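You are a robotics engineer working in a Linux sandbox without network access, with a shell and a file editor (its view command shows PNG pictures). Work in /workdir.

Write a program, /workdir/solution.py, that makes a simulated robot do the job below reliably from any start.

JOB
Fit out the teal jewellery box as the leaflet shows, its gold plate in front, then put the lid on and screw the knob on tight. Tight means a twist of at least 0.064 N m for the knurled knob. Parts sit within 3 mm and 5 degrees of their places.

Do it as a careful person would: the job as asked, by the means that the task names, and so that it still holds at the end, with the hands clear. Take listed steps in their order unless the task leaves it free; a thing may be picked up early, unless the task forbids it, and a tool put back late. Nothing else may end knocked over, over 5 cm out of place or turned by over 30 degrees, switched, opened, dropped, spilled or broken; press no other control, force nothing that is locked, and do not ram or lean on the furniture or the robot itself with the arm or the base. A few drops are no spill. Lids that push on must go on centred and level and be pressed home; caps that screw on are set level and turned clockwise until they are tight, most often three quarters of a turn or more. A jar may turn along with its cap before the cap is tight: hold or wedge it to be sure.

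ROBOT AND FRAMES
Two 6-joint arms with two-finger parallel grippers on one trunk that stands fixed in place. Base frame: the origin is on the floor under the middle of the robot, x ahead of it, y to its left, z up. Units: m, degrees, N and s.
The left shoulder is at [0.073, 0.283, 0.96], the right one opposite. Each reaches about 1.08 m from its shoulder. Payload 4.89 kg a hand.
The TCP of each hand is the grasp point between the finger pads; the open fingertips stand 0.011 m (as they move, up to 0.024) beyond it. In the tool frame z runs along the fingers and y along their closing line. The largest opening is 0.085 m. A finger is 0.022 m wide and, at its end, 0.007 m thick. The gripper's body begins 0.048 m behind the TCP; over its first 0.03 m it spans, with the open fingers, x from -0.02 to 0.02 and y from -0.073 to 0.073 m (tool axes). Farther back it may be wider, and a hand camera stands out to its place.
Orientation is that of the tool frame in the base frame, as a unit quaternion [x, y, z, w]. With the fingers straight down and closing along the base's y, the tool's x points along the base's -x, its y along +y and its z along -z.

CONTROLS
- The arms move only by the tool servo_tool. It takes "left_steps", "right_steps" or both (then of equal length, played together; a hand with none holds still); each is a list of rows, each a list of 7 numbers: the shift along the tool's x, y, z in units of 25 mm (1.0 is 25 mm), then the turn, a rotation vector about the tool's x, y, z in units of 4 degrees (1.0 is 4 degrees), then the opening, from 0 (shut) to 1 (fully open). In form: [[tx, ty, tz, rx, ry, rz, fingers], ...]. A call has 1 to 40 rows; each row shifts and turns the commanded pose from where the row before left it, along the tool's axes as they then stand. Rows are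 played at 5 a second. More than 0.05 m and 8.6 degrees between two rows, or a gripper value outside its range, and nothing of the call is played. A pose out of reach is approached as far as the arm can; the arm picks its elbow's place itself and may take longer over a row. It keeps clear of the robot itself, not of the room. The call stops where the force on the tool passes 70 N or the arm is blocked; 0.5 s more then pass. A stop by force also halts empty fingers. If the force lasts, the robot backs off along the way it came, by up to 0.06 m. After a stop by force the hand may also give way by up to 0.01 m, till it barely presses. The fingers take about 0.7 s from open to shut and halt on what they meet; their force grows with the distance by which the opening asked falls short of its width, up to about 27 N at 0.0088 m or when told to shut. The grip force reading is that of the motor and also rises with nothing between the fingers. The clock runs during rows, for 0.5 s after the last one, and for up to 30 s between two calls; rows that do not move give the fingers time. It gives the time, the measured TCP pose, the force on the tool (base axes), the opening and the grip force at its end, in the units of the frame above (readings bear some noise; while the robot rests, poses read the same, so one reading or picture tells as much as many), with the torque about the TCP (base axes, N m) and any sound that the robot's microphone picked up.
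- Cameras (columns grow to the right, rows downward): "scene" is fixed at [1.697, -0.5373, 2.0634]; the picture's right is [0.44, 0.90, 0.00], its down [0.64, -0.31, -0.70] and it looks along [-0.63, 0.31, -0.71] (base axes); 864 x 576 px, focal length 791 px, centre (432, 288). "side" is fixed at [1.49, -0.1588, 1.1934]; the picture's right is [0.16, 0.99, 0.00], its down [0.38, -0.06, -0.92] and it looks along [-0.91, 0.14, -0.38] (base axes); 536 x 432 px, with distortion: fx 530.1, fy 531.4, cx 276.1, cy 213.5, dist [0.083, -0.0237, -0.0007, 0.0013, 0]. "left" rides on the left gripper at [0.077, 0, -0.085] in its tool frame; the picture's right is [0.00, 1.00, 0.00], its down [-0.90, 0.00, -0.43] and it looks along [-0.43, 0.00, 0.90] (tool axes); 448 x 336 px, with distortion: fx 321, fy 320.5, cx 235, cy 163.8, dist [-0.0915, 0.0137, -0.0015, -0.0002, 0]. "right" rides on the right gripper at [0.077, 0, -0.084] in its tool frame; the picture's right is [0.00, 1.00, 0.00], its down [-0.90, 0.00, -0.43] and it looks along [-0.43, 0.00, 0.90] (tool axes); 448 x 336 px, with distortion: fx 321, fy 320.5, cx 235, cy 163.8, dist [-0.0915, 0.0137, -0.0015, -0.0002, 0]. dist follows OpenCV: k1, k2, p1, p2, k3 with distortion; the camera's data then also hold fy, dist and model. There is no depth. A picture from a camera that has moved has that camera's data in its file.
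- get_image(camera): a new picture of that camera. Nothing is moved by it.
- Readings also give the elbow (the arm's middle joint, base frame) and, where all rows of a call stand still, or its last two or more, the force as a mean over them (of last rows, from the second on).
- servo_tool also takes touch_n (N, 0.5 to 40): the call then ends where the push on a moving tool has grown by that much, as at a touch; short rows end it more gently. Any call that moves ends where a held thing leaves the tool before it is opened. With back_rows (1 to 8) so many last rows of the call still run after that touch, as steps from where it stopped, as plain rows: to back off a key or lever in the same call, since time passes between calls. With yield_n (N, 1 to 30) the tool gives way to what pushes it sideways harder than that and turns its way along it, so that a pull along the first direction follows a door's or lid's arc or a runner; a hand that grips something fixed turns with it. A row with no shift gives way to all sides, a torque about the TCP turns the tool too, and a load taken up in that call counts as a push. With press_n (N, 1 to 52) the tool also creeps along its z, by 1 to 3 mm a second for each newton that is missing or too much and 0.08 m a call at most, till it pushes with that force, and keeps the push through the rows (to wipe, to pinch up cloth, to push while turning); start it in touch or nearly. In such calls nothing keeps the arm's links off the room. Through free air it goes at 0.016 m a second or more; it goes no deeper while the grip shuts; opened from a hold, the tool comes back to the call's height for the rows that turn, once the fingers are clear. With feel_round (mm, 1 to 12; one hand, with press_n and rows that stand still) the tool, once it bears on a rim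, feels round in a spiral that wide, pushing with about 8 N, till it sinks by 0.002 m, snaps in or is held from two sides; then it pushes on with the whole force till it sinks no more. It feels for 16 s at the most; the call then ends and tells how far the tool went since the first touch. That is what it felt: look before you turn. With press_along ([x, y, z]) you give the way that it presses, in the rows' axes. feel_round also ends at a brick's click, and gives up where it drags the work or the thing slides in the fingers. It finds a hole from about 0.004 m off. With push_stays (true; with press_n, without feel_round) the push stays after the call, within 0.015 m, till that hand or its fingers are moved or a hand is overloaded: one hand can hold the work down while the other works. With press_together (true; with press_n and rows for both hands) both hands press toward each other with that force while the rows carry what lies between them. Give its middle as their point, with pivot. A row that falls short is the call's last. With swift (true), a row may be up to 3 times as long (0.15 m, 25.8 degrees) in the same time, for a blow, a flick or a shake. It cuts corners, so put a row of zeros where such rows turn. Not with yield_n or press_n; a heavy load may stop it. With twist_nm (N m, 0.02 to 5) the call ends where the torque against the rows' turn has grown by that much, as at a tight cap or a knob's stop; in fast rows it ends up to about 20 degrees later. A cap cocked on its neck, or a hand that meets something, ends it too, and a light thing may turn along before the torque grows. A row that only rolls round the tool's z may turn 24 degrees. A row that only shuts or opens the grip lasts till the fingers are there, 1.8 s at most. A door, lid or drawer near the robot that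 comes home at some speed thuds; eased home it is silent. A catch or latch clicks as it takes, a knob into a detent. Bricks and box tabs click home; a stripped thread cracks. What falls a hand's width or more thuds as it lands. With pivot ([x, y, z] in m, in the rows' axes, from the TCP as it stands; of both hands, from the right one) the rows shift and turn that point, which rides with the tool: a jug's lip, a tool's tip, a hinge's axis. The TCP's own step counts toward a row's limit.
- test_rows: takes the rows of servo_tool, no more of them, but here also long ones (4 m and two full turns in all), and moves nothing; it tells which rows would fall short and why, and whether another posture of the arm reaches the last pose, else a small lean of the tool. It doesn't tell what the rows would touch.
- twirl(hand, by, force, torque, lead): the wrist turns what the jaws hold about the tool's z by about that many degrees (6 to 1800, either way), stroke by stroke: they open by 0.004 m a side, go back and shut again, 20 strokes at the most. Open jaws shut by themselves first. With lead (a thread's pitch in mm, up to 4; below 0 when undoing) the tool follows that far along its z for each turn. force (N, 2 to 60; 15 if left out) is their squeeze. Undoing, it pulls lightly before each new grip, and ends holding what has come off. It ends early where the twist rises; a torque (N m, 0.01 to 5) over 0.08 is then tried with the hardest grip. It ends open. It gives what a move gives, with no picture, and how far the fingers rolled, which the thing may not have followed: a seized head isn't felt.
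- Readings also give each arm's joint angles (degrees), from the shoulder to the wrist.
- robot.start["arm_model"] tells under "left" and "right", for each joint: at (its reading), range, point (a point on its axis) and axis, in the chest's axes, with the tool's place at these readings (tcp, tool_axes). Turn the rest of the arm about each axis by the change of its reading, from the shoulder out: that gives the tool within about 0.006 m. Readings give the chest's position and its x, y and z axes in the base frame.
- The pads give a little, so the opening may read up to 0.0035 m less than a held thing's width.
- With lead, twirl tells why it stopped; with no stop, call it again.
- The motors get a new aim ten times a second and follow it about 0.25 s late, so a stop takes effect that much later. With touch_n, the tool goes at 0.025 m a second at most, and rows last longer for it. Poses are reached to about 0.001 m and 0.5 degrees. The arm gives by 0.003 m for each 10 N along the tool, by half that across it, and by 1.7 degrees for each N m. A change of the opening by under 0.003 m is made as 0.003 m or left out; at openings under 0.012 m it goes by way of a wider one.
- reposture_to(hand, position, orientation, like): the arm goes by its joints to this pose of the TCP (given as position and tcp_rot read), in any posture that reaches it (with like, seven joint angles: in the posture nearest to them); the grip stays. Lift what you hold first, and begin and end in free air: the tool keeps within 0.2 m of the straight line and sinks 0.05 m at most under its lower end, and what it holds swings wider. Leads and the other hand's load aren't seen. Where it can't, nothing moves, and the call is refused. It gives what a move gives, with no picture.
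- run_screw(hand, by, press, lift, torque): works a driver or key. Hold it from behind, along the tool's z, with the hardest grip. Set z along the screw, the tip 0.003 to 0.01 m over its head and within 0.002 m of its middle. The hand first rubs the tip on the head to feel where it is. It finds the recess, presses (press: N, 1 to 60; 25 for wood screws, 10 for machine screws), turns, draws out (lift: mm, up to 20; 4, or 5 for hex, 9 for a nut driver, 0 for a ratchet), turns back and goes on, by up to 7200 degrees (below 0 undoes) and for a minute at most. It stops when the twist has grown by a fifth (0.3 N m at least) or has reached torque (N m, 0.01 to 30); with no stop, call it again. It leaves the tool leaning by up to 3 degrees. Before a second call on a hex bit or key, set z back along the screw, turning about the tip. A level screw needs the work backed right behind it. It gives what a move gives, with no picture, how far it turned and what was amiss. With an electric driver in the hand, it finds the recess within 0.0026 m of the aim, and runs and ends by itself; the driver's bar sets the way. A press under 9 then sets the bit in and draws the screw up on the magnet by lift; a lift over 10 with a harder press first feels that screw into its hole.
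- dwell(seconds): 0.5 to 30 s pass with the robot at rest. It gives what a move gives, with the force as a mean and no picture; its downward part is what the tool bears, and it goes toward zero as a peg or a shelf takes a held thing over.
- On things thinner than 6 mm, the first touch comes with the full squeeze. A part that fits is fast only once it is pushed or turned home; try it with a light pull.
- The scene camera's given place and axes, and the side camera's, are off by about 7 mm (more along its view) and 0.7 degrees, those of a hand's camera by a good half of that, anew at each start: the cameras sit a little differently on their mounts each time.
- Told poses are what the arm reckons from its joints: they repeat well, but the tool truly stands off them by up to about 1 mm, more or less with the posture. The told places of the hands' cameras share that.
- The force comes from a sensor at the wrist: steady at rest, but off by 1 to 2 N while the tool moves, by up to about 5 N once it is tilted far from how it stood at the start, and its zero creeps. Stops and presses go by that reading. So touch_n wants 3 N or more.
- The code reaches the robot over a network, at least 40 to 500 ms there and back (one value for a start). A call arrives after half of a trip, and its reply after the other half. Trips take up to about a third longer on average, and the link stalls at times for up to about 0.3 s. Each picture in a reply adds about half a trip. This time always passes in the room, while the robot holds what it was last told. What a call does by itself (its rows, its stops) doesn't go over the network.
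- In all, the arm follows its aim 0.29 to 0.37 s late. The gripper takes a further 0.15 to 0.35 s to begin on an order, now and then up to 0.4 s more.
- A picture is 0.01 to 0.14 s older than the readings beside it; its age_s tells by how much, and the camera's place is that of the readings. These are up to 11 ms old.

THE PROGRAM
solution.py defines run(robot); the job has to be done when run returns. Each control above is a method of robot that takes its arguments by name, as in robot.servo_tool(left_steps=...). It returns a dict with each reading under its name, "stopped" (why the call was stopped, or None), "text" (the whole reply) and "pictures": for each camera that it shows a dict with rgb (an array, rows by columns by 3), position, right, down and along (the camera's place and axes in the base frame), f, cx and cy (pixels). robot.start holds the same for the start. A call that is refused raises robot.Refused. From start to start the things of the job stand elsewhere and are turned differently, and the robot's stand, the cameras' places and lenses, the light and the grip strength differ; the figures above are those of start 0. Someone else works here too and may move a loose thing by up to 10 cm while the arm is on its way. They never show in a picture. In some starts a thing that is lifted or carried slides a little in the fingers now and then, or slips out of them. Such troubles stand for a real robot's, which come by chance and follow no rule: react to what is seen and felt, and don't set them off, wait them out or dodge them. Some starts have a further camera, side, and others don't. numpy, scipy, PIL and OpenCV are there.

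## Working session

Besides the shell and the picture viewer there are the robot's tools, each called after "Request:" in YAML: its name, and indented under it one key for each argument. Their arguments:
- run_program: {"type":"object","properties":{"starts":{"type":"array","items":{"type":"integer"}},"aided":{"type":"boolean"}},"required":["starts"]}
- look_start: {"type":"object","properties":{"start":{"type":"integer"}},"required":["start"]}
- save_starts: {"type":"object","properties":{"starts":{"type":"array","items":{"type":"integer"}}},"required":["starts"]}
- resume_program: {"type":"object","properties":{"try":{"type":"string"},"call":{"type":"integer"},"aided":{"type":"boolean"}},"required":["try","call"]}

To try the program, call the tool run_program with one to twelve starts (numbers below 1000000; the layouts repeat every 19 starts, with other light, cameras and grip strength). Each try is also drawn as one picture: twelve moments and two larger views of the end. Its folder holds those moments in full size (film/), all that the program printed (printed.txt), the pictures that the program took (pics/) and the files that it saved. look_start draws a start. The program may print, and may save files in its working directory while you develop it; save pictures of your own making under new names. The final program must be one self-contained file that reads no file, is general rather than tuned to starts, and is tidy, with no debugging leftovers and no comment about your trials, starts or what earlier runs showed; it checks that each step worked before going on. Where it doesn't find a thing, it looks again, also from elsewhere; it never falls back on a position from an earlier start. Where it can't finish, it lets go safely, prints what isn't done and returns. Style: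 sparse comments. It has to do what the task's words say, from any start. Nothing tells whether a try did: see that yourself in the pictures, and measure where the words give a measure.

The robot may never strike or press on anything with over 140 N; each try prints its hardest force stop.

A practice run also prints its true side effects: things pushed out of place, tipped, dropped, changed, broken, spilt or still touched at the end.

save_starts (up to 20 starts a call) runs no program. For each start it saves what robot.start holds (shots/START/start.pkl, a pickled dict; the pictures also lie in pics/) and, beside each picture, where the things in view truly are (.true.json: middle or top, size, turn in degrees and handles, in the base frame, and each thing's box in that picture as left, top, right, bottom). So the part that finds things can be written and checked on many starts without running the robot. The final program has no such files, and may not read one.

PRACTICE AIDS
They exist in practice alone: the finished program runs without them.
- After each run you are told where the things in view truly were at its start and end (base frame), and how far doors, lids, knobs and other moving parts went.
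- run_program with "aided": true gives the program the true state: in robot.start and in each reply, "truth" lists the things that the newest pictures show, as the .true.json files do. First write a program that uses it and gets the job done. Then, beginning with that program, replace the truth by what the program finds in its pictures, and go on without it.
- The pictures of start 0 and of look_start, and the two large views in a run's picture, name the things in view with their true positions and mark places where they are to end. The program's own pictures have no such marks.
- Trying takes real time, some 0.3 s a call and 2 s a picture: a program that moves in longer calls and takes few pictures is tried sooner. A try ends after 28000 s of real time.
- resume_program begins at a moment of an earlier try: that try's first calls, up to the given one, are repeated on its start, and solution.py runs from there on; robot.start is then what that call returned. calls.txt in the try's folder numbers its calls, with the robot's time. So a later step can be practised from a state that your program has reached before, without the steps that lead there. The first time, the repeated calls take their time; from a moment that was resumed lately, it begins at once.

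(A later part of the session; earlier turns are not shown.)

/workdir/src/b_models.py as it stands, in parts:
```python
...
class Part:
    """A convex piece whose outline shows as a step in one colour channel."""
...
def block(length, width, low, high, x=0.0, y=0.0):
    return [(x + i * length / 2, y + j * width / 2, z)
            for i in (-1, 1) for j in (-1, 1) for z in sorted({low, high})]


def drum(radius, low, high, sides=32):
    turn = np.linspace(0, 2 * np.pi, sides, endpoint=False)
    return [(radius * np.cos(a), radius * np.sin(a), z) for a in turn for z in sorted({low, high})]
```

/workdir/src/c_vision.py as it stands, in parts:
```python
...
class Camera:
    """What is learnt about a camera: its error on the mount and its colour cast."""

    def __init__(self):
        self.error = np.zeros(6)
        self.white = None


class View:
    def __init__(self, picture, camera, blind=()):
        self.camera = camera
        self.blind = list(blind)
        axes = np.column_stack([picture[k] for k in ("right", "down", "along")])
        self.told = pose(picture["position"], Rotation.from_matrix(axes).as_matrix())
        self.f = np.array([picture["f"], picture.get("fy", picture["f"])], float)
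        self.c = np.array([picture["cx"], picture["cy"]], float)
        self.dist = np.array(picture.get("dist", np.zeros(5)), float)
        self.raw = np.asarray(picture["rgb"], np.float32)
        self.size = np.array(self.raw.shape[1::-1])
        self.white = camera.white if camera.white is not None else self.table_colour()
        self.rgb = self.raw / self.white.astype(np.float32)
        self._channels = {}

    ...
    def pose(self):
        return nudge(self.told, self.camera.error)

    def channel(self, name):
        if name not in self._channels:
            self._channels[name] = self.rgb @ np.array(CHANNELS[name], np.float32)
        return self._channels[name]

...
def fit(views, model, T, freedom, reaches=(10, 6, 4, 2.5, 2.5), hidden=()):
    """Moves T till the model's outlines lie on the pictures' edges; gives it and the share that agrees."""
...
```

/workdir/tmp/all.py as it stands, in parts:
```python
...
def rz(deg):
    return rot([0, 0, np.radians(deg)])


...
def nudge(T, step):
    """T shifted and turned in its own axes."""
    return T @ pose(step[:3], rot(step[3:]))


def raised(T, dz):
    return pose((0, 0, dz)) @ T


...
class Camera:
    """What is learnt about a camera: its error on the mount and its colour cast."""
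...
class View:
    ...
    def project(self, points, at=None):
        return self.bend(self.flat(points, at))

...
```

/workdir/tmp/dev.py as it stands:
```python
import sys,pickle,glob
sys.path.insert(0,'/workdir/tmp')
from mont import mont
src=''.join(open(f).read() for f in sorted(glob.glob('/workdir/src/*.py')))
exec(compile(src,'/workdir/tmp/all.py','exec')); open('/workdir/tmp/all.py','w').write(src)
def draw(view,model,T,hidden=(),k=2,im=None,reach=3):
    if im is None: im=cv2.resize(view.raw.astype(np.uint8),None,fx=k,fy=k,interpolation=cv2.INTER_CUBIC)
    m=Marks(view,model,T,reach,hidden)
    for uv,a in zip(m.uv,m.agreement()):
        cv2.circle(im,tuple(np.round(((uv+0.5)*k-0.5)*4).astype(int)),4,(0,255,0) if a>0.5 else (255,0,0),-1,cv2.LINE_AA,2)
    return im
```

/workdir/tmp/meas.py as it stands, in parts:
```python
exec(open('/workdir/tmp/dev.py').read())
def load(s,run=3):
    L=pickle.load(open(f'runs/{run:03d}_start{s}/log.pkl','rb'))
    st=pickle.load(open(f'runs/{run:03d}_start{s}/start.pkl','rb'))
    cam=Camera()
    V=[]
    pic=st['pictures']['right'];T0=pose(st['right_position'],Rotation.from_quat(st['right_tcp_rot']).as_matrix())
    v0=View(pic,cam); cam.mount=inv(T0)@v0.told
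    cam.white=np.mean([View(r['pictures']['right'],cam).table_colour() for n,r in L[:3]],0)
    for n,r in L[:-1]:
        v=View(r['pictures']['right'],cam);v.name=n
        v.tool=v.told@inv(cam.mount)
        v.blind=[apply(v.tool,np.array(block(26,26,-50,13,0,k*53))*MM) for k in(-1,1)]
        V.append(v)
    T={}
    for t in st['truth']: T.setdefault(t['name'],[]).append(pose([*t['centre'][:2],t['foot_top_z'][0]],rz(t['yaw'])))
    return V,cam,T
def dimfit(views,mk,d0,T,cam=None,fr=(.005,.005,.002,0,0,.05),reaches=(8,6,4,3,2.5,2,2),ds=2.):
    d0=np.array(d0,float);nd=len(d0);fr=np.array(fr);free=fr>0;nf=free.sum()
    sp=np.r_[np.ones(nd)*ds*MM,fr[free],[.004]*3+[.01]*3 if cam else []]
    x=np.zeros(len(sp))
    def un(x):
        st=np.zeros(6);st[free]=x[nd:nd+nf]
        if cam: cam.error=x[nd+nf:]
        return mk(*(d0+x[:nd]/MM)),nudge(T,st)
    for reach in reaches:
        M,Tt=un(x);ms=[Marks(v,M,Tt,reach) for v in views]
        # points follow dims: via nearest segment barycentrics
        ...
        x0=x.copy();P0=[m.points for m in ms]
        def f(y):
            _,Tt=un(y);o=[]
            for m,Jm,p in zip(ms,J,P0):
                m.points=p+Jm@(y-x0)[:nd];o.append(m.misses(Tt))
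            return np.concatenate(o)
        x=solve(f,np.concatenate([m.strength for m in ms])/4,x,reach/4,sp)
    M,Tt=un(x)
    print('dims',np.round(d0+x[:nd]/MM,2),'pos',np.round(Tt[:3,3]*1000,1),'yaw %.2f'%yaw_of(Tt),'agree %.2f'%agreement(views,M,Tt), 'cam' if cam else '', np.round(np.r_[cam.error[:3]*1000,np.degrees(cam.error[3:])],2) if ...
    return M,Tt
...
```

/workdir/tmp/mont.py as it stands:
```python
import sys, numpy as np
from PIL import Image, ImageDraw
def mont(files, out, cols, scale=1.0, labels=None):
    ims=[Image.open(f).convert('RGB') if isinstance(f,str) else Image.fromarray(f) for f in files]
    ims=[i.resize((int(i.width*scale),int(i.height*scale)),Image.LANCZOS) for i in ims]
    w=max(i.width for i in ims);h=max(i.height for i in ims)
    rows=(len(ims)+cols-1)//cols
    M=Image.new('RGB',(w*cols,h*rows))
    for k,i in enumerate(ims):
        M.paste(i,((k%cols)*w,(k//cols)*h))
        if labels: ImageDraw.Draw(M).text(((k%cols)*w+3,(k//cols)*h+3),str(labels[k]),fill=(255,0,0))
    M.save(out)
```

View /workdir/tmp/a.png

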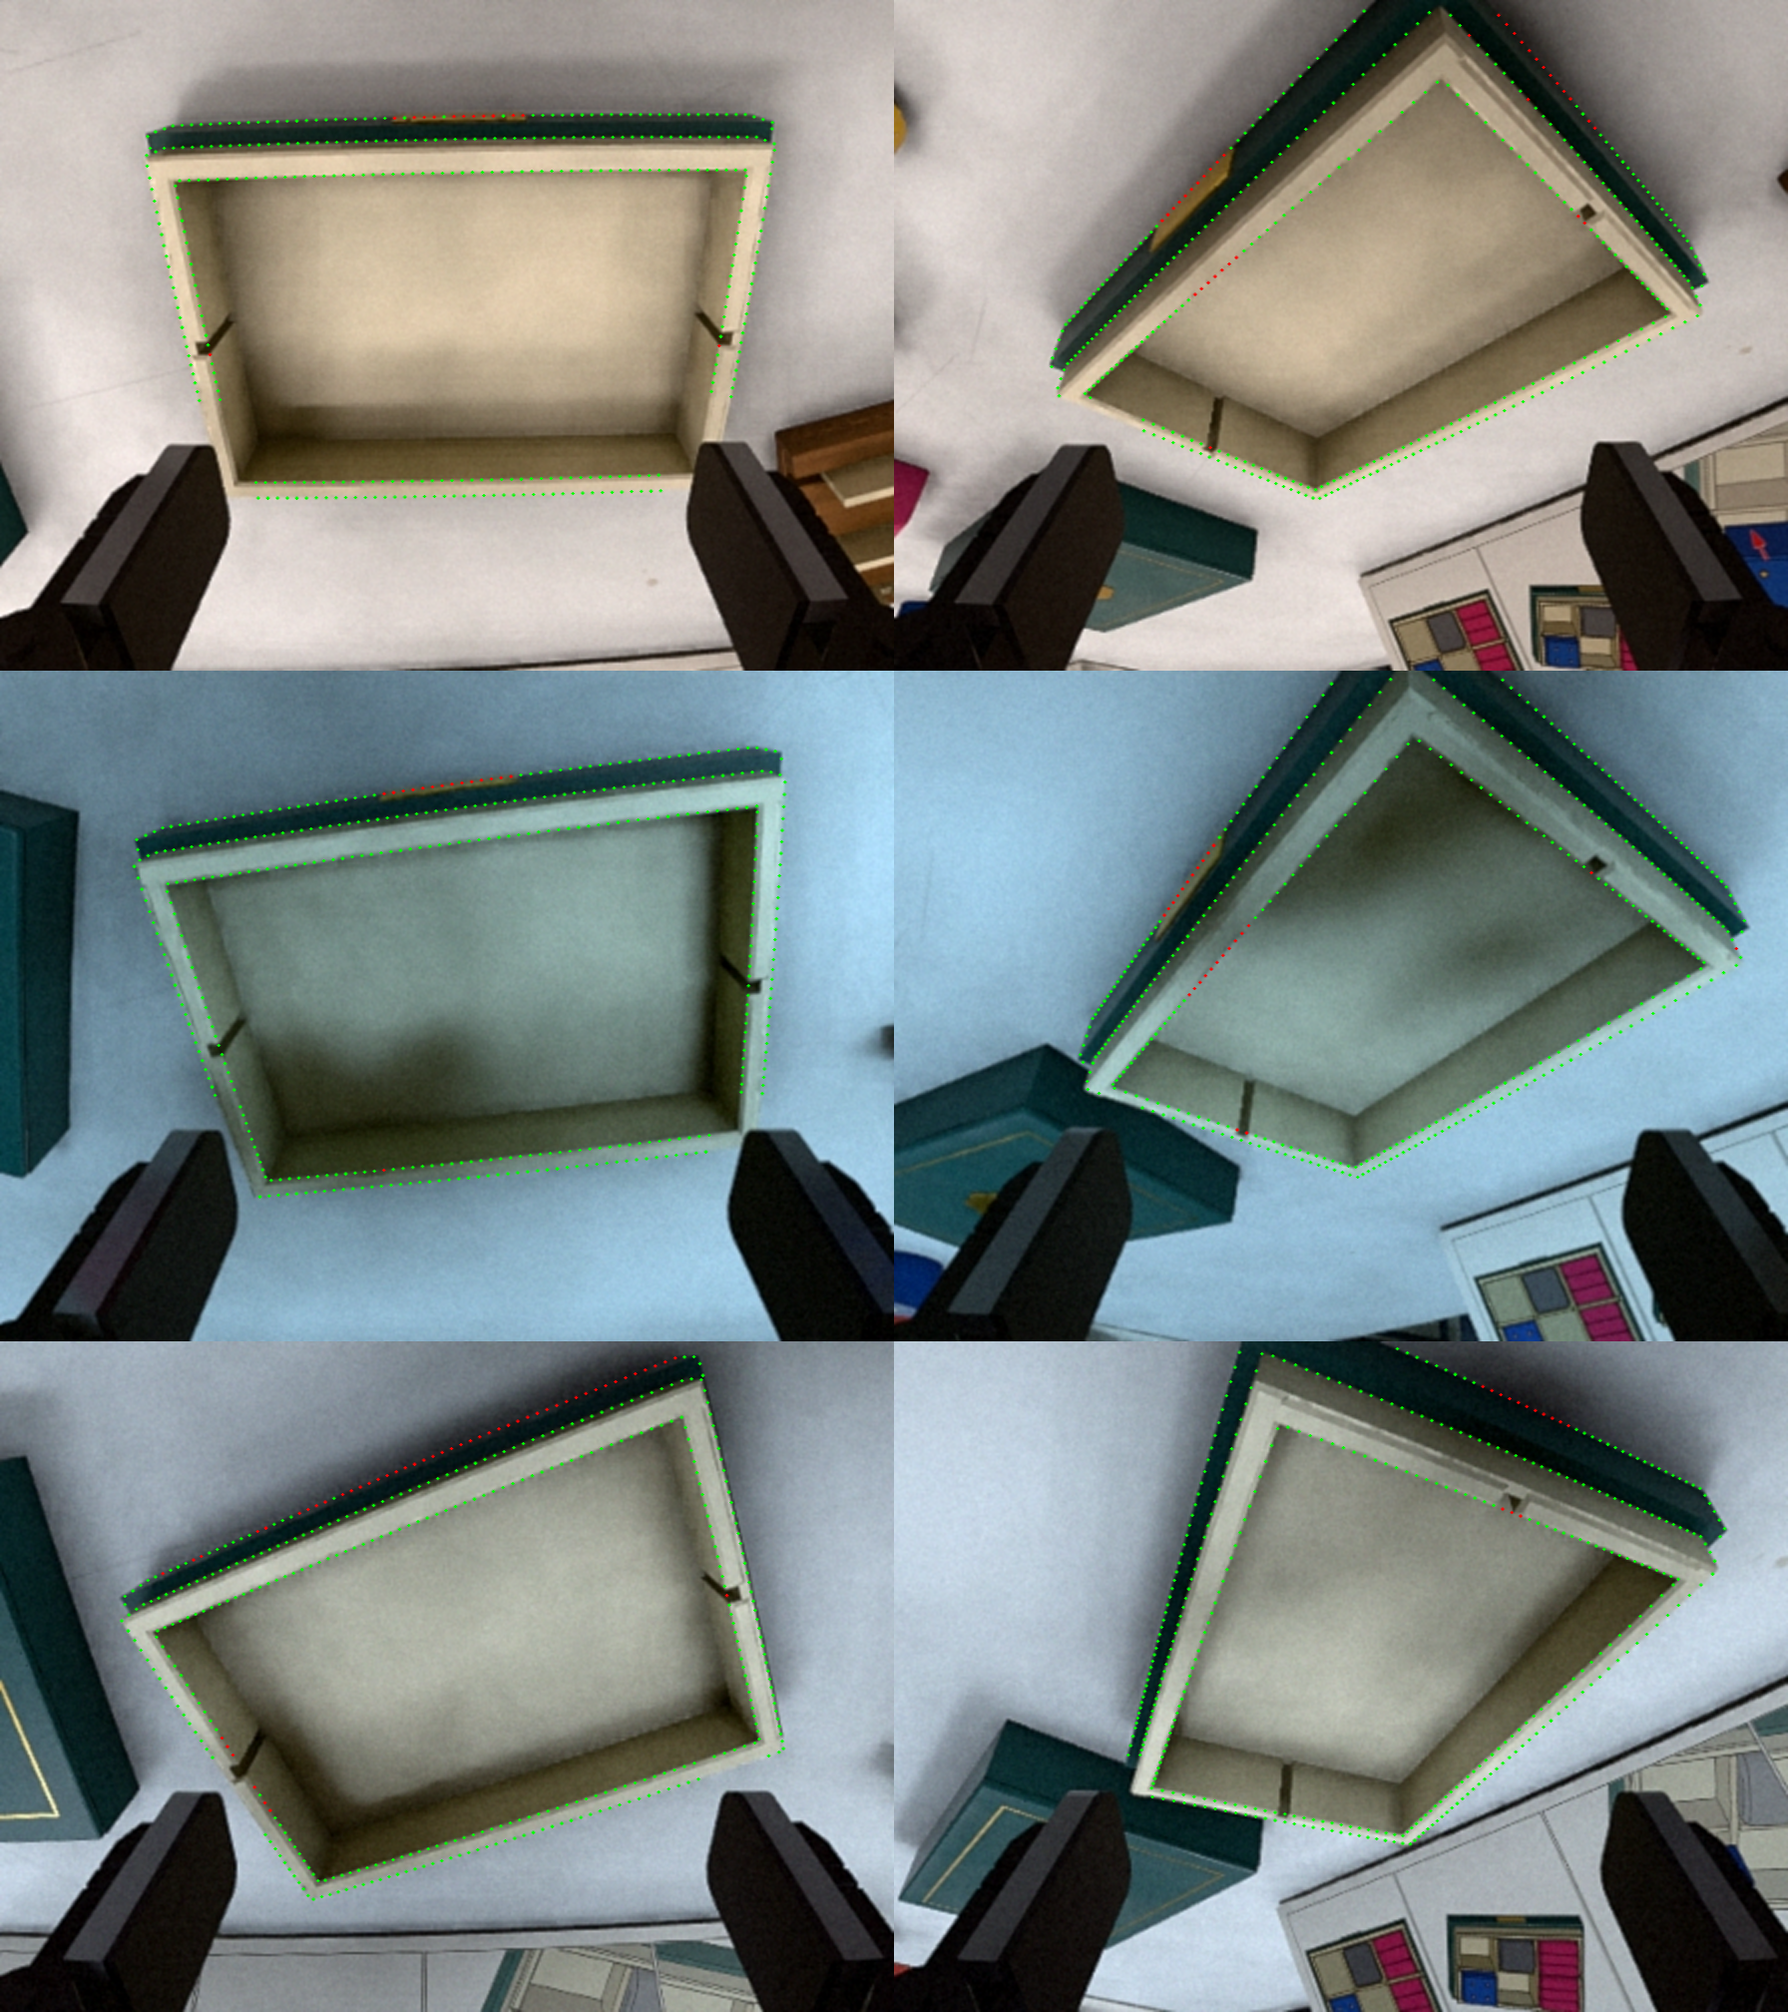

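```bash
cd /workdir; python3 - <<'E'
import re
s=open('src/c_vision.py').read()
s=s.replace('''    """What is learnt about a camera: its error on the mount and its colour cast."""

    def __init__(self):
        self.error = np.zeros(6)''','''    """What is learnt about a camera: its error on the mount, that of its lens, and its colour cast."""

    def __init__(self):
        self.error = np.zeros(10)''')
s=s.replace('''        self.f = np.array([picture["f"], picture.get("fy", picture["f"])], float)
        self.c = np.array([picture["cx"], picture["cy"]], float)
        self.dist = np.array(picture.get("dist", np.zeros(5)), float)
''','''        self._f = np.array([picture["f"], picture.get("fy", picture["f"])], float)
        self._c = np.array([picture["cx"], picture["cy"]], float)
        self._dist = np.array(picture.get("dist", np.zeros(5)), float)
''')
s=s.replace('''        return nudge(self.told, self.camera.error)
''','''        return nudge(self.told, self.camera.error[:6])

    @property
    def f(self):
        return self._f * (1 + self.camera.error[6])

    @property
    def c(self):
        return self._c + self._f * self.camera.error[7:9]

    @property
    def dist(self):
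        return self._dist + np.eye(len(self._dist))[0] * self.camera.error[9]
''')
open('src/c_vision.py','w').write(s)
s=open('tmp/meas.py').read()
s=s.replace("[.004]*3+[.01]*3 if cam","[.004,.004,.01]+[.01]*3+LENS if cam").replace("np.degrees(cam.error[3:])]","np.degrees(cam.error[3:6]),cam.error[6]*100,cam.error[7:9]*321,cam.error[9]*100]").replace("def load","LENS=[.02,.01,.01,.03]\ndef load")
open('tmp/meas.py','w').write(s)
E
cat > tmp/m2.py <<'E'
exec(open('/workdir/tmp/meas.py').read().split("if __name__")[0])
for s in (0,9,12):
  for LENS in ([.02,1e-6,1e-6,1e-6],[.02,.01,.01,.03]):
    V,cam,T=load(s)
    B=[v for v in V if v.name=='box']
    M,Tt=dimfit(B,mkbox,[187,131,19,178,122,31.8,164,108],T['teal jewellery box'][0],cam,reaches=(12,10,8,6,4,3))
    B=[v for v in V if v.name in('box','survey','boxlow')]
    M,Tt=dimfit(B,mkbox,[187,131,19,178,122,31.8,164,108],Tt,cam,reaches=(12,10,8,6,4,3,2.5,2,2))
    for v in B:
        T1,a=fit([v],M,Tt,(.005,.005,0,0,0,.05),(3,2.5));D=inv(Tt)@T1
        print(np.round(D[:2,3]*1000,1),end=';')
    print()
E
python3 tmp/m2.py
```

```text
dims [188.78 132.33  19.08 180.18 123.77  31.79 165.54 109.05] pos [633.8  67.5 739.6] yaw 0.88 agree 0.93 cam [ 0.99  0.75  3.05  0.21  0.5   0.19 -0.17 -0.   -0.   -0.  ]
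dims [187.87 131.58  19.02 179.29 123.07  31.84 164.77 108.53] pos [633.8  67.5 739.4] yaw 0.70 agree 0.94 cam [ 1.66  0.44  3.69  0.14  0.34  0.32  0.08 -0.   -0.   -0.  ]
[ 0.5 -0. ];[-0.3 -0. ];[-0.2 -0.3];[-0.  0.];[-0.1  0. ];[ 0.1 -0.1];[0. 0.];[-0.1  0.1];[-0.   0.1];[-0.2  0.1];[0. 0.];[0.2 0.1];[ 0.2 -0.2];[ 0.1 -0.1];
dims [188.99 132.46  19.06 180.34 123.87  31.79 165.66 109.12] pos [633.9  67.5 739.6] yaw 0.81 agree 0.94 cam [ 1.05  0.71  3.32  0.37  0.21  0.24 -0.34 -1.66 -1.   -0.12]
dims [187.86 131.55  19.03 179.28 123.04  31.83 164.73 108.48] pos [633.8  67.5 739.5] yaw 0.68 agree 0.94 cam [ 1.72  0.45  3.91  0.23  0.1   0.31  0.03 -1.31 -0.55 -0.19]
[ 0.5 -0. ];[-0.2  0.1];[-0.2 -0.2];[-0.1  0. ];[-0.1  0.1];[ 0.1 -0.1];[0. 0.];[-0.1  0.1];[0.  0.1];[-0.2  0.1];[0. 0.];[0.1 0.1];[ 0.2 -0.2];[ 0.  -0.1];
dims [187.74 131.48  19.22 178.7  122.44  32.   164.48 108.33] pos [673.2 152.2 739.4] yaw 7.21 agree 0.92 cam [-1.52 -0.28 14.81  0.04 -0.18  0.06 -1.04 -0.   -0.    0.  ]
dims [186.98 130.94  19.27 178.09 121.95  31.97 163.82 107.89] pos [673.2 152.2 739.1] yaw 7.43 agree 0.92 cam [-1.93 -0.61 14.34 -0.03 -0.07 -0.13 -0.28 -0.   -0.    0.  ]
[0.1 0.2];[-0.3  0.1];[ 0.7 -0.3];[0.2 0.1];[-0.1 -0. ];[ 0.1 -0. ];[0.1 0.1];[-0.  -0.1];[-0.1  0.3];[-0.1 -0.3];[ 0.1 -0.1];[-0.1  0.1];[ 0.1 -0. ];[-0.  0.];
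dims [188.46 132.    19.13 179.3  122.83  31.99 165.   108.66] pos [673.2 152.2 739.6] yaw 7.19 agree 0.92 cam [-1.5  -0.35 15.12  0.51 -0.28  0.07 -1.56 -0.59 -2.91  0.03]
dims [187.03 130.98  19.26 178.15 122.    31.96 163.87 107.93] pos [673.2 152.2 739.1] yaw 7.40 agree 0.92 cam [-1.91 -0.55 14.35  0.05 -0.18 -0.1  -0.39 -0.68 -0.45  0.27]
[0.  0.2];[-0.2  0.1];[ 0.8 -0.3];[0.2 0.1];[-0.1 -0. ];[ 0.1 -0. ];[0.1 0. ];[-0.  -0.1];[-0.1  0.3];[-0.1 -0.3];[ 0.1 -0.1];[-0.1  0.1];[ 0.1 -0. ];[-0.1  0.1];
dims [187.86 131.71  19.27 178.99 122.76  31.84 164.55 108.47] pos [615.3  36.2 739.8] yaw -158.40 agree 0.92 cam [-0.18  0.3   7.99  0.21  0.03  0.21 -0.29 -0.   -0.    0.  ]
dims [187.23 131.27  19.29 178.38 122.29  31.86 163.96 108.07] pos [615.3  36.2 739.7] yaw -158.22 agree 0.93 cam [-0.59 -0.02  8.22  0.13  0.13  0.06  0.03 -0.   -0.   -0.  ]
[ 0.6 -0.2];[ 0.2 -0.2];[ 0.1 -0. ];[-0.3 -0. ];[ 0. -0.];[-0.1  0.3];[-0.  -0.2];[0.2 0.1];[ 0.  -0.1];[0.1 0.2];[-0.2  0.1];[ 0.2 -0.1];[-0.  0.];[-0.  -0.1];
dims [188.32 132.06  19.19 179.37 123.03  31.85 164.91 108.72] pos [615.3  36.2 740. ] yaw -158.42 agree 0.92 cam [-0.17  0.31  8.09  0.51 -0.06  0.22 -0.65 -0.5  -1.83  0.26]
dims [187.25 131.26  19.29 178.38 122.27  31.86 163.94 108.05] pos [615.3  36.2 739.7] yaw -158.22 agree 0.93 cam [-0.57 -0.01  8.37  0.19  0.09  0.06 -0.01 -0.18 -0.33 -0.17]
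[ 0.6 -0.2];[ 0.2 -0.2];[ 0.1 -0.1];[-0.3 -0. ];[ 0.  -0.1];[-0.1  0.3];[-0.  -0.2];[0.2 0.1];[ 0.  -0.1];[0.1 0.2];[-0.2  0.1];[ 0.2 -0.1];[-0.   0.1];[-0.  -0.1];
```

```bash
cd /workdir; python3 - <<'E'
s=open('src/c_vision.py').read()
s=s.replace('its error on the mount, that of its lens, and its colour cast','its error on the mount and its colour cast').replace('np.zeros(10)','np.zeros(6)')
s=s.replace('self._f =','self.f =').replace('self._c =','self.c =').replace('self._dist =','self.dist =')
a=s.index('        return nudge(self.told, self.camera.error[:6])');b=s.index('    def channel(')
s=s[:a]+'        return nudge(self.told, self.camera.error)\n\n'+s[b:]
open('src/c_vision.py','w').write(s)
s=open('tmp/meas.py').read()
s=s.replace("+LENS if cam"," if cam").replace(",cam.error[6]*100,cam.error[7:9]*321,cam.error[9]*100]","]")
open('tmp/meas.py','w').write(s)
E
cat > tmp/m3.py <<'E'
exec(open('/workdir/tmp/meas.py').read().split("if __name__")[0])
def mkring(L,W,h,r,p):
    t=np.linspace(0,np.pi,13)
    P=[Part(block(L,W,0,h),'pink',0.25,[(1,0.5),(2,0.5),(3,0.5)])]
    for k in range(3):
        P.append(Part([(x,(k-1)*p+r*np.cos(a),h+r*np.sin(a)) for x in(-L/2,L/2) for a in t],'pink',0.25,[(j,0.5) for j in range(4) if j!=k+1]))
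    return P
def mkear(L,h,L2,h2): return [Part(block(L,L,0,h)+block(L2,L2,h2,h2),'blue',0.25)]
def mkpil(L,W,H,n,c,s):
    n=n/3;t=np.linspace(0,2*np.pi,48,endpoint=False);y=np.sign(np.cos(t))*np.abs(np.cos(t))**(2/n);z=np.sign(np.sin(t))*np.abs(np.sin(t))**(2/n)
    return [Part([(k*x,(W/2-d)*a,H/2+(H/2-d)*b) for k in(-1,1) for x,d in((L/2,s),(L/2-c,0)) for a,b in zip(y,z)],'dark',0.2)]
def mkknob(r,lo,hi): return [Part(drum(r,lo,hi),'gold',0.25)]
def mklid(a,b,h,fa,fb,w,r):
    return [Part(block(a,b,0,h),'dark',0.2),Part(block(fa+w,fb+w,h,h),'gold',0.2),Part(block(fa-w,fb-w,h,h),'plain',0.2),Part(drum(r,h,h+1),'gold',0.2)]
def mkdiv(L,w,h): return [Part(block(L,w,h,h),'pale',0.2)]
def mkrack(a,b,h): return [Part(block(a,b,0,h),'dark',0.2)]
ims=[]
for s in (0,9,12):
    V,cam,T=load(s)
    B=[v for v in V if v.name=='box']
    d=[187,131,19.2,178.2,122.1,31.9,163.9,108]
    M,Tt=dimfit(B,mkbox,d,T['teal jewellery box'][0],cam,reaches=(12,10,8,6,4,3),ds=0.01)
    B=[v for v in V if v.name in('box','survey','boxlow')]
    M,Tt=dimfit(B,mkbox,d,Tt,cam,reaches=(6,4,3,2.5,2,2),ds=0.01)
    z=Tt[2,3]-0.74
    for nm,mk,d,i,vi in(('ring pad',mkring,[50,50,28.7,8.3,16.7],0,[23,24,0]),('earring pad',mkear,[50,34,47,37],0,[25,26,2]),('watch pillow',mkpil,[50,50,37,10,3,3],0,[29,30,1]),('knurled knob',mkknob,[12.5,4,18],0,[27,28,2]),('teal box lid',mklid,[187,131,30,160,104,1.3,21],0,[33,34,35,1]),('divider rack',mkrack,[130,102,18],0,[19,20,21,22]),('short divider',mkdiv,[106,4,26],0,[19,20,21,22]),('long divider',mkdiv,[170,4,26],0,[19,20,21,22])):
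        print(nm,end=' ')
        vs=[V[j] for j in vi]
        M,Tt=dimfit(vs,mk,d,raised(T[nm][i],z),reaches=(8,6,4,3,2.5,2,2) if 'div' not in nm else (4,3,2,2))
        if s==0: ims+=[draw(v,M,Tt) for v in vs[1:2]]
mont(ims,'tmp/a.png',3,0.7)
E
python3 tmp/m3.py
```

```text
dims [187.  131.   19.2 178.2 122.1  31.9 163.9 108. ] pos [633.9  67.5 739.5] yaw 0.87 agree 0.93 cam [1.08 0.78 5.03 0.21 0.47 0.19]
dims [187.   131.    19.2  178.2  122.11  31.9  163.9  108.  ] pos [633.8  67.5 739.3] yaw 0.71 agree 0.93 cam [1.55 0.49 5.11 0.16 0.36 0.31]
ring pad dims [48.53 49.59 28.23  7.02 16.97] pos [369.2 -14.3 741.9] yaw 22.43 agree 0.94  
earring pad dims [49.05 33.66 47.87 35.26] pos [ 563.8 -103.3  742.3] yaw -162.31 agree 0.84  
watch pillow dims [49.81 50.45 38.56 10.15  3.98  3.89] pos [776.4 -76.4 739.2] yaw 130.39 agree 0.88  
knurled knob dims [11.91  5.39 17.62] pos [674.1 -81.1 740.3] yaw 36.96 agree 0.96  
teal box lid dims [186.15 130.71  32.28 160.32 105.8    2.75  20.79] pos [926.  112.1 740.1] yaw -0.31 agree 0.83  
divider rack dims [129.86 102.    17.06] pos [431.8 154.9 740.8] yaw 16.14 agree 0.76  
short divider dims [106.33   3.96  26.42] pos [442.1 119.4 747.8] yaw 16.14 agree 0.99  
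long divider dims [169.94   3.9   26.31] pos [421.6 190.6 747.6] yaw 16.13 agree 0.68  
dims [187.  131.   19.2 178.2 122.1  31.9 163.9 108. ] pos [673.2 152.2 739.1] yaw 7.20 agree 0.92 cam [-1.53 -0.62 13.69 -0.02 -0.17  0.07]
dims [187.  131.   19.2 178.2 122.1  31.9 163.9 108. ] pos [673.2 152.2 739. ] yaw 7.44 agree 0.92 cam [-2.03 -0.79 13.76 -0.06 -0.04 -0.13]
ring pad dims [47.71 49.7  27.65  7.5  16.78] pos [428.4 276.8 741.7] yaw -135.73 agree 0.90  
earring pad dims [49.55 33.55 47.76 34.52] pos [523.8 -22.5 742.1] yaw -52.04 agree 0.96  
watch pillow dims [48.64 49.7  38.96 11.07  4.    3.2 ] pos [1004.4  -31.2  738.6] yaw 6.52 agree 0.75  
knurled knob dims [12.05  5.68 17.  ] pos [645.7 -63.4 739.7] yaw 105.29 agree 0.89  
teal box lid dims [185.39 129.56  32.97 160.99 105.35   1.91  20.73] pos [909.  128.5 739.8] yaw -16.99 agree 0.84  
divider rack dims [129.28 101.76  17.64] pos [428.  154.  740.7] yaw -14.51 agree 0.79  
short divider dims [106.18   4.04  26.63] pos [418.7 118.1 747.6] yaw -14.49 agree 0.85  
long divider dims [170.     3.94  26.64] pos [439.  189.2 747.6] yaw -14.54 agree 0.68  
dims [187.  131.   19.2 178.2 122.1  31.9 163.9 108. ] pos [615.3  36.2 739.7] yaw -158.46 agree 0.92 cam [-0.11  0.1   8.45  0.16  0.01  0.26]
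dims [187.  131.   19.2 178.2 122.1  31.9 163.9 108. ] pos [615.3  36.2 739.7] yaw -158.24 agree 0.93 cam [-0.59 -0.04  8.47  0.12  0.12  0.08]
ring pad dims [48.41 49.53 27.16  7.83 17.23] pos [ 382.7 -183.6  742. ] yaw -139.44 agree 0.85  
earring pad dims [49.49 33.69 48.62 34.53] pos [341.  -66.9 742.4] yaw 8.17 agree 0.85  
watch pillow dims [50.08 49.92 38.62 11.11  4.15  4.13] pos [ 570.8 -166.   739.2] yaw -89.26 agree 0.82  
knurled knob dims [11.91  5.36 17.57] pos [ 658.  -200.4  740.6] yaw -112.06 agree 0.99  
teal box lid dims [185.86 130.22  32.54 160.8  105.6    2.4   20.66] pos [846.6  39.2 740.5] yaw 4.09 agree 0.84  
divider rack dims [129.49 101.76  17.49] pos [358.3  66.2 741.2] yaw -18.46 agree 0.72  
short divider dims [106.21   3.89  26.5 ] pos [346.7  31.2 748.2] yaw -18.49 agree 0.98  
long divider dims [170.02   3.75  26.44] pos [370.5 101.2 748.1] yaw -18.52 agree 0.65  
```

View /workdir/tmp/a.png

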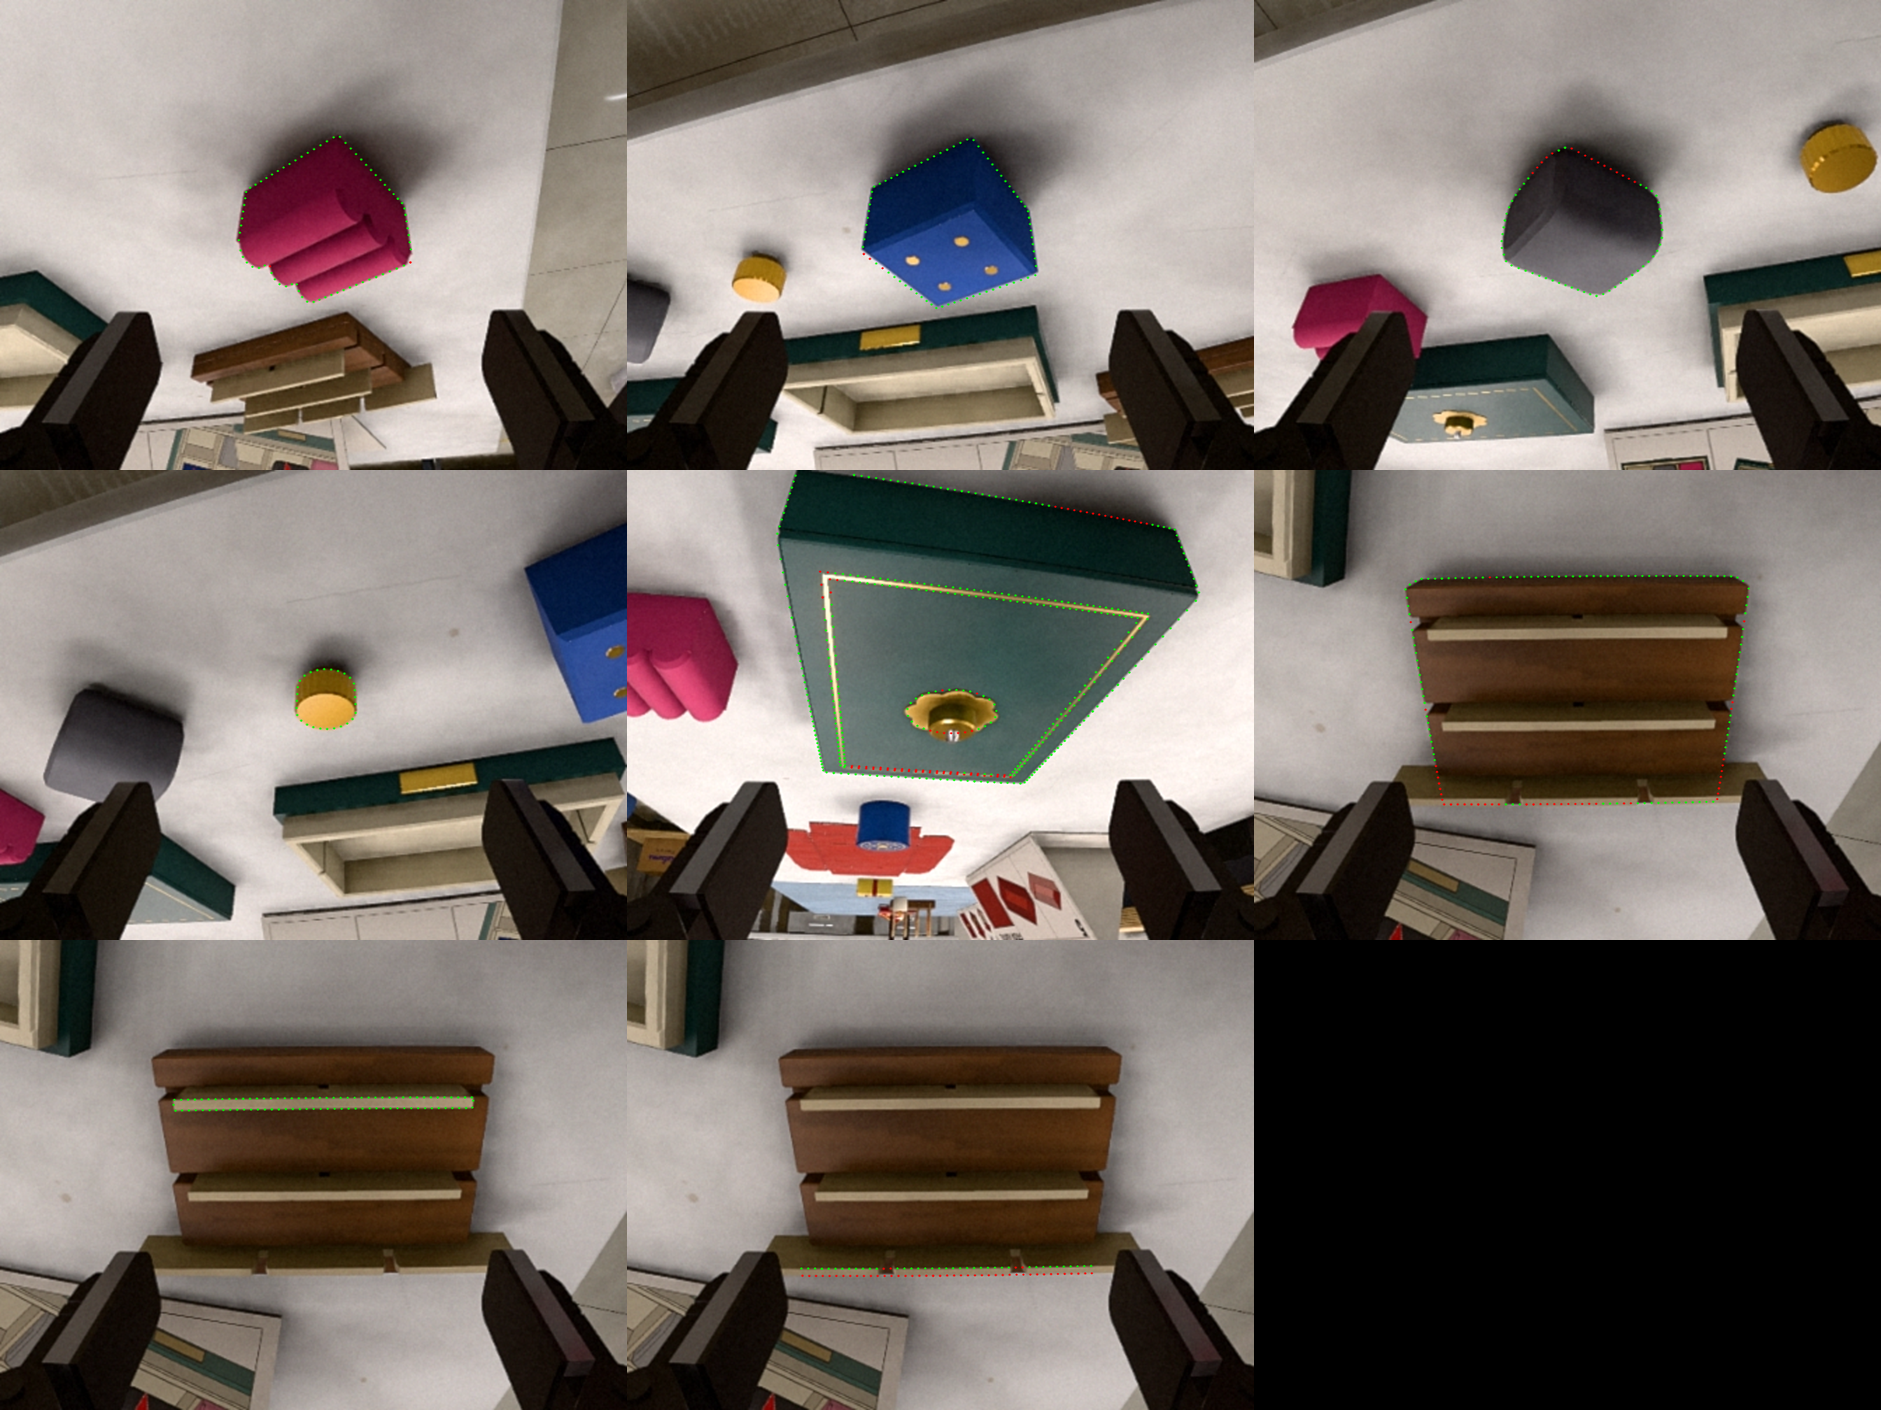

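Request:
look_start:
  start: 1

```text
time_s: 0.0
left_position: [0.6042, 0.2663, 1.0484]
left_tcp_rot: [0.0, 1.0, 0.0, 0.0]
left_ft_force: [0.0, 0.0, 0.0]
left_moment: [0.0, 0.0, 0.0]
left_grip_width: 0.0853
left_grasp_force: 0.2
left_joint angles: [2.1, 9.1, 0.0, 94.0, 103.2, 90.0, 2.1]
left_elbow: [0.127, 0.411, 1.3801]
right_position: [0.5696, -0.1889, 1.041]
right_tcp_rot: [0.0, 1.0, 0.0, 0.0]
right_ft_force: [0.0, 0.0, 0.0]
right_moment: [0.0, 0.0, 0.0]
right_grip_width: 0.0853
right_grasp_force: 0.0
right_joint angles: [10.5, 8.6, 0.0, 95.8, 104.3, 90.0, 10.5]
right_elbow: [0.121, -0.402, 1.38]
chest position: [0.0, -0.0, 0.9601]
chest axes: [[1.0, 0.0, 0.0], [0.0, 1.0, 0.0], [0.0, 0.0, 1.0]]
pictures: runs/004_start1/pics/000_scene.png, runs/004_start1/pics/000_right.png, runs/004_start1/pics/000_left.png, runs/004_start1/pics/000_side.png
```

Request:
save_starts:
  starts: [19,20,21,22,23,24,25,26,27,28,29,30,31,32,34,35,36,37]

```text
shots/19: start.pkl, pics/000_scene.true.json, pics/000_right.true.json, pics/000_left.true.json, pics/000_side.true.json
shots/20: start.pkl, pics/000_scene.true.json, pics/000_right.true.json, pics/000_left.true.json, pics/000_side.true.json
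shots/21: start.pkl, pics/000_scene.true.json, pics/000_right.true.json, pics/000_left.true.json, pics/000_side.true.json
shots/22: start.pkl, pics/000_scene.true.json, pics/000_right.true.json, pics/000_left.true.json, pics/000_side.true.json
shots/23: start.pkl, pics/000_scene.true.json, pics/000_right.true.json, pics/000_left.true.json, pics/000_side.true.json
shots/24: start.pkl, pics/000_scene.true.json, pics/000_right.true.json, pics/000_left.true.json, pics/000_side.true.json
shots/25: start.pkl, pics/000_scene.true.json, pics/000_right.true.json, pics/000_left.true.json, pics/000_side.true.json
shots/26: start.pkl, pics/000_scene.true.json, pics/000_right.true.json, pics/000_left.true.json, pics/000_side.true.json
shots/27: start.pkl, pics/000_scene.true.json, pics/000_right.true.json, pics/000_left.true.json, pics/000_side.true.json
shots/28: start.pkl, pics/000_scene.true.json, pics/000_right.true.json, pics/000_left.true.json, pics/000_side.true.json
shots/29: start.pkl, pics/000_scene.true.json, pics/000_right.true.json, pics/000_left.true.json, pics/000_side.true.json
shots/30: start.pkl, pics/000_scene.true.json, pics/000_right.true.json, pics/000_left.true.json, pics/000_side.true.json
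shots/31: start.pkl, pics/000_scene.true.json, pics/000_right.true.json, pics/000_left.true.json, pics/000_side.true.json
shots/32: start.pkl, pics/000_scene.true.json, pics/000_right.true.json, pics/000_left.true.json, pics/000_side.true.json
shots/34: start.pkl, pics/000_scene.true.json, pics/000_right.true.json, pics/000_left.true.json, pics/000_side.true.json
shots/35: start.pkl, pics/000_scene.true.json, pics/000_right.true.json, pics/000_left.true.json, pics/000_side.true.json
shots/36: start.pkl, pics/000_scene.true.json, pics/000_right.true.json, pics/000_left.true.json, pics/000_side.true.json
shots/37: start.pkl, pics/000_scene.true.json, pics/000_right.true.json, pics/000_left.true.json, pics/000_side.true.json
```

```bash
cd /workdir; cat > tmp/col.py <<'E'
exec(open('/workdir/tmp/dev.py').read())
import json,os
S=[s for s in range(38) if os.path.exists(f'shots/{s}')]
ims=[];stats={}
for s in S:
    st=pickle.load(open(f'shots/{s}/start.pkl','rb'))
    v=View(st['pictures']['right'],Camera())
    hsv=cv2.cvtColor(cv2.GaussianBlur(v.rgb,(0,0),0.8),cv2.COLOR_RGB2HSV)
    if s>=19: ims.append(np.clip(v.rgb*200,0,255).astype(np.uint8))
    for t in json.load(open(f'shots/{s}/pics/000_right.true.json'))['things']:
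        c=np.array(t['centre']);c[2]=t['foot_top_z'][1]
        if 'lid' in t['name']: c+=rz(t['yaw'])@[0,0.035,-0.014]
        uv=v.project(c[None])[0]
        if 8<uv[0]<440 and 8<uv[1]<215:
            x,y=uv.astype(int);stats.setdefault(t['name'],[]).append(np.median(hsv[y-2:y+3,x-2:x+3].reshape(-1,3),0))
    if s in (19,20,21): print(json.load(open(f'shots/{s}/pics/000_scene.true.json'))['things'][0], st['right_position'])
np.set_printoptions(suppress=True,precision=2)
for k,a in stats.items(): a=np.array(a);print(k,len(a),a.min(0),np.median(a,0),a.max(0))
mont(ims,'tmp/a.png',6,0.6)
E
python3 tmp/col.py
```

```text
{'name': 'teal jewellery box', 'centre': [0.633, 0.068, 0.756], 'size': [0.187, 0.131, 0.032], 'yaw': 1.0, 'tilt': 0, 'foot_top_z': [0.74, 0.772], 'box': [383, 293, 508, 381]} [0.6473, -0.2823, 1.0471]
{'name': 'teal jewellery box', 'centre': [0.6, 0.024, 0.756], 'size': [0.187, 0.131, 0.032], 'yaw': -179.0, 'tilt': 0, 'foot_top_z': [0.74, 0.772], 'box': [385, 261, 515, 382]} [0.639, -0.2133, 1.0709]
{'name': 'teal jewellery box', 'centre': [0.631, 0.049, 0.756], 'size': [0.187, 0.131, 0.032], 'yaw': -2.0, 'tilt': 0, 'foot_top_z': [0.74, 0.772], 'box': [430, 237, 558, 352]} [0.557, -0.206, 1.011]
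teal jewellery box 13 [39.05  0.13  1.04] [42.08  0.15  1.12] [45.41  0.17  1.32]
earring pad 15 [218.76   0.66   0.78] [221.1    0.74   0.86] [223.53   0.84   1.28]
knurled knob 24 [34.35  0.25  0.62] [42.12  0.85  0.86] [45.91  0.96  1.67]
watch pillow 7 [233.71   0.06   0.57] [236.48   0.07   0.64] [247.27   0.14   0.96]
ring pad 14 [336.88   0.67   0.59] [338.91   0.71   0.93] [339.62   0.89   1.04]
```

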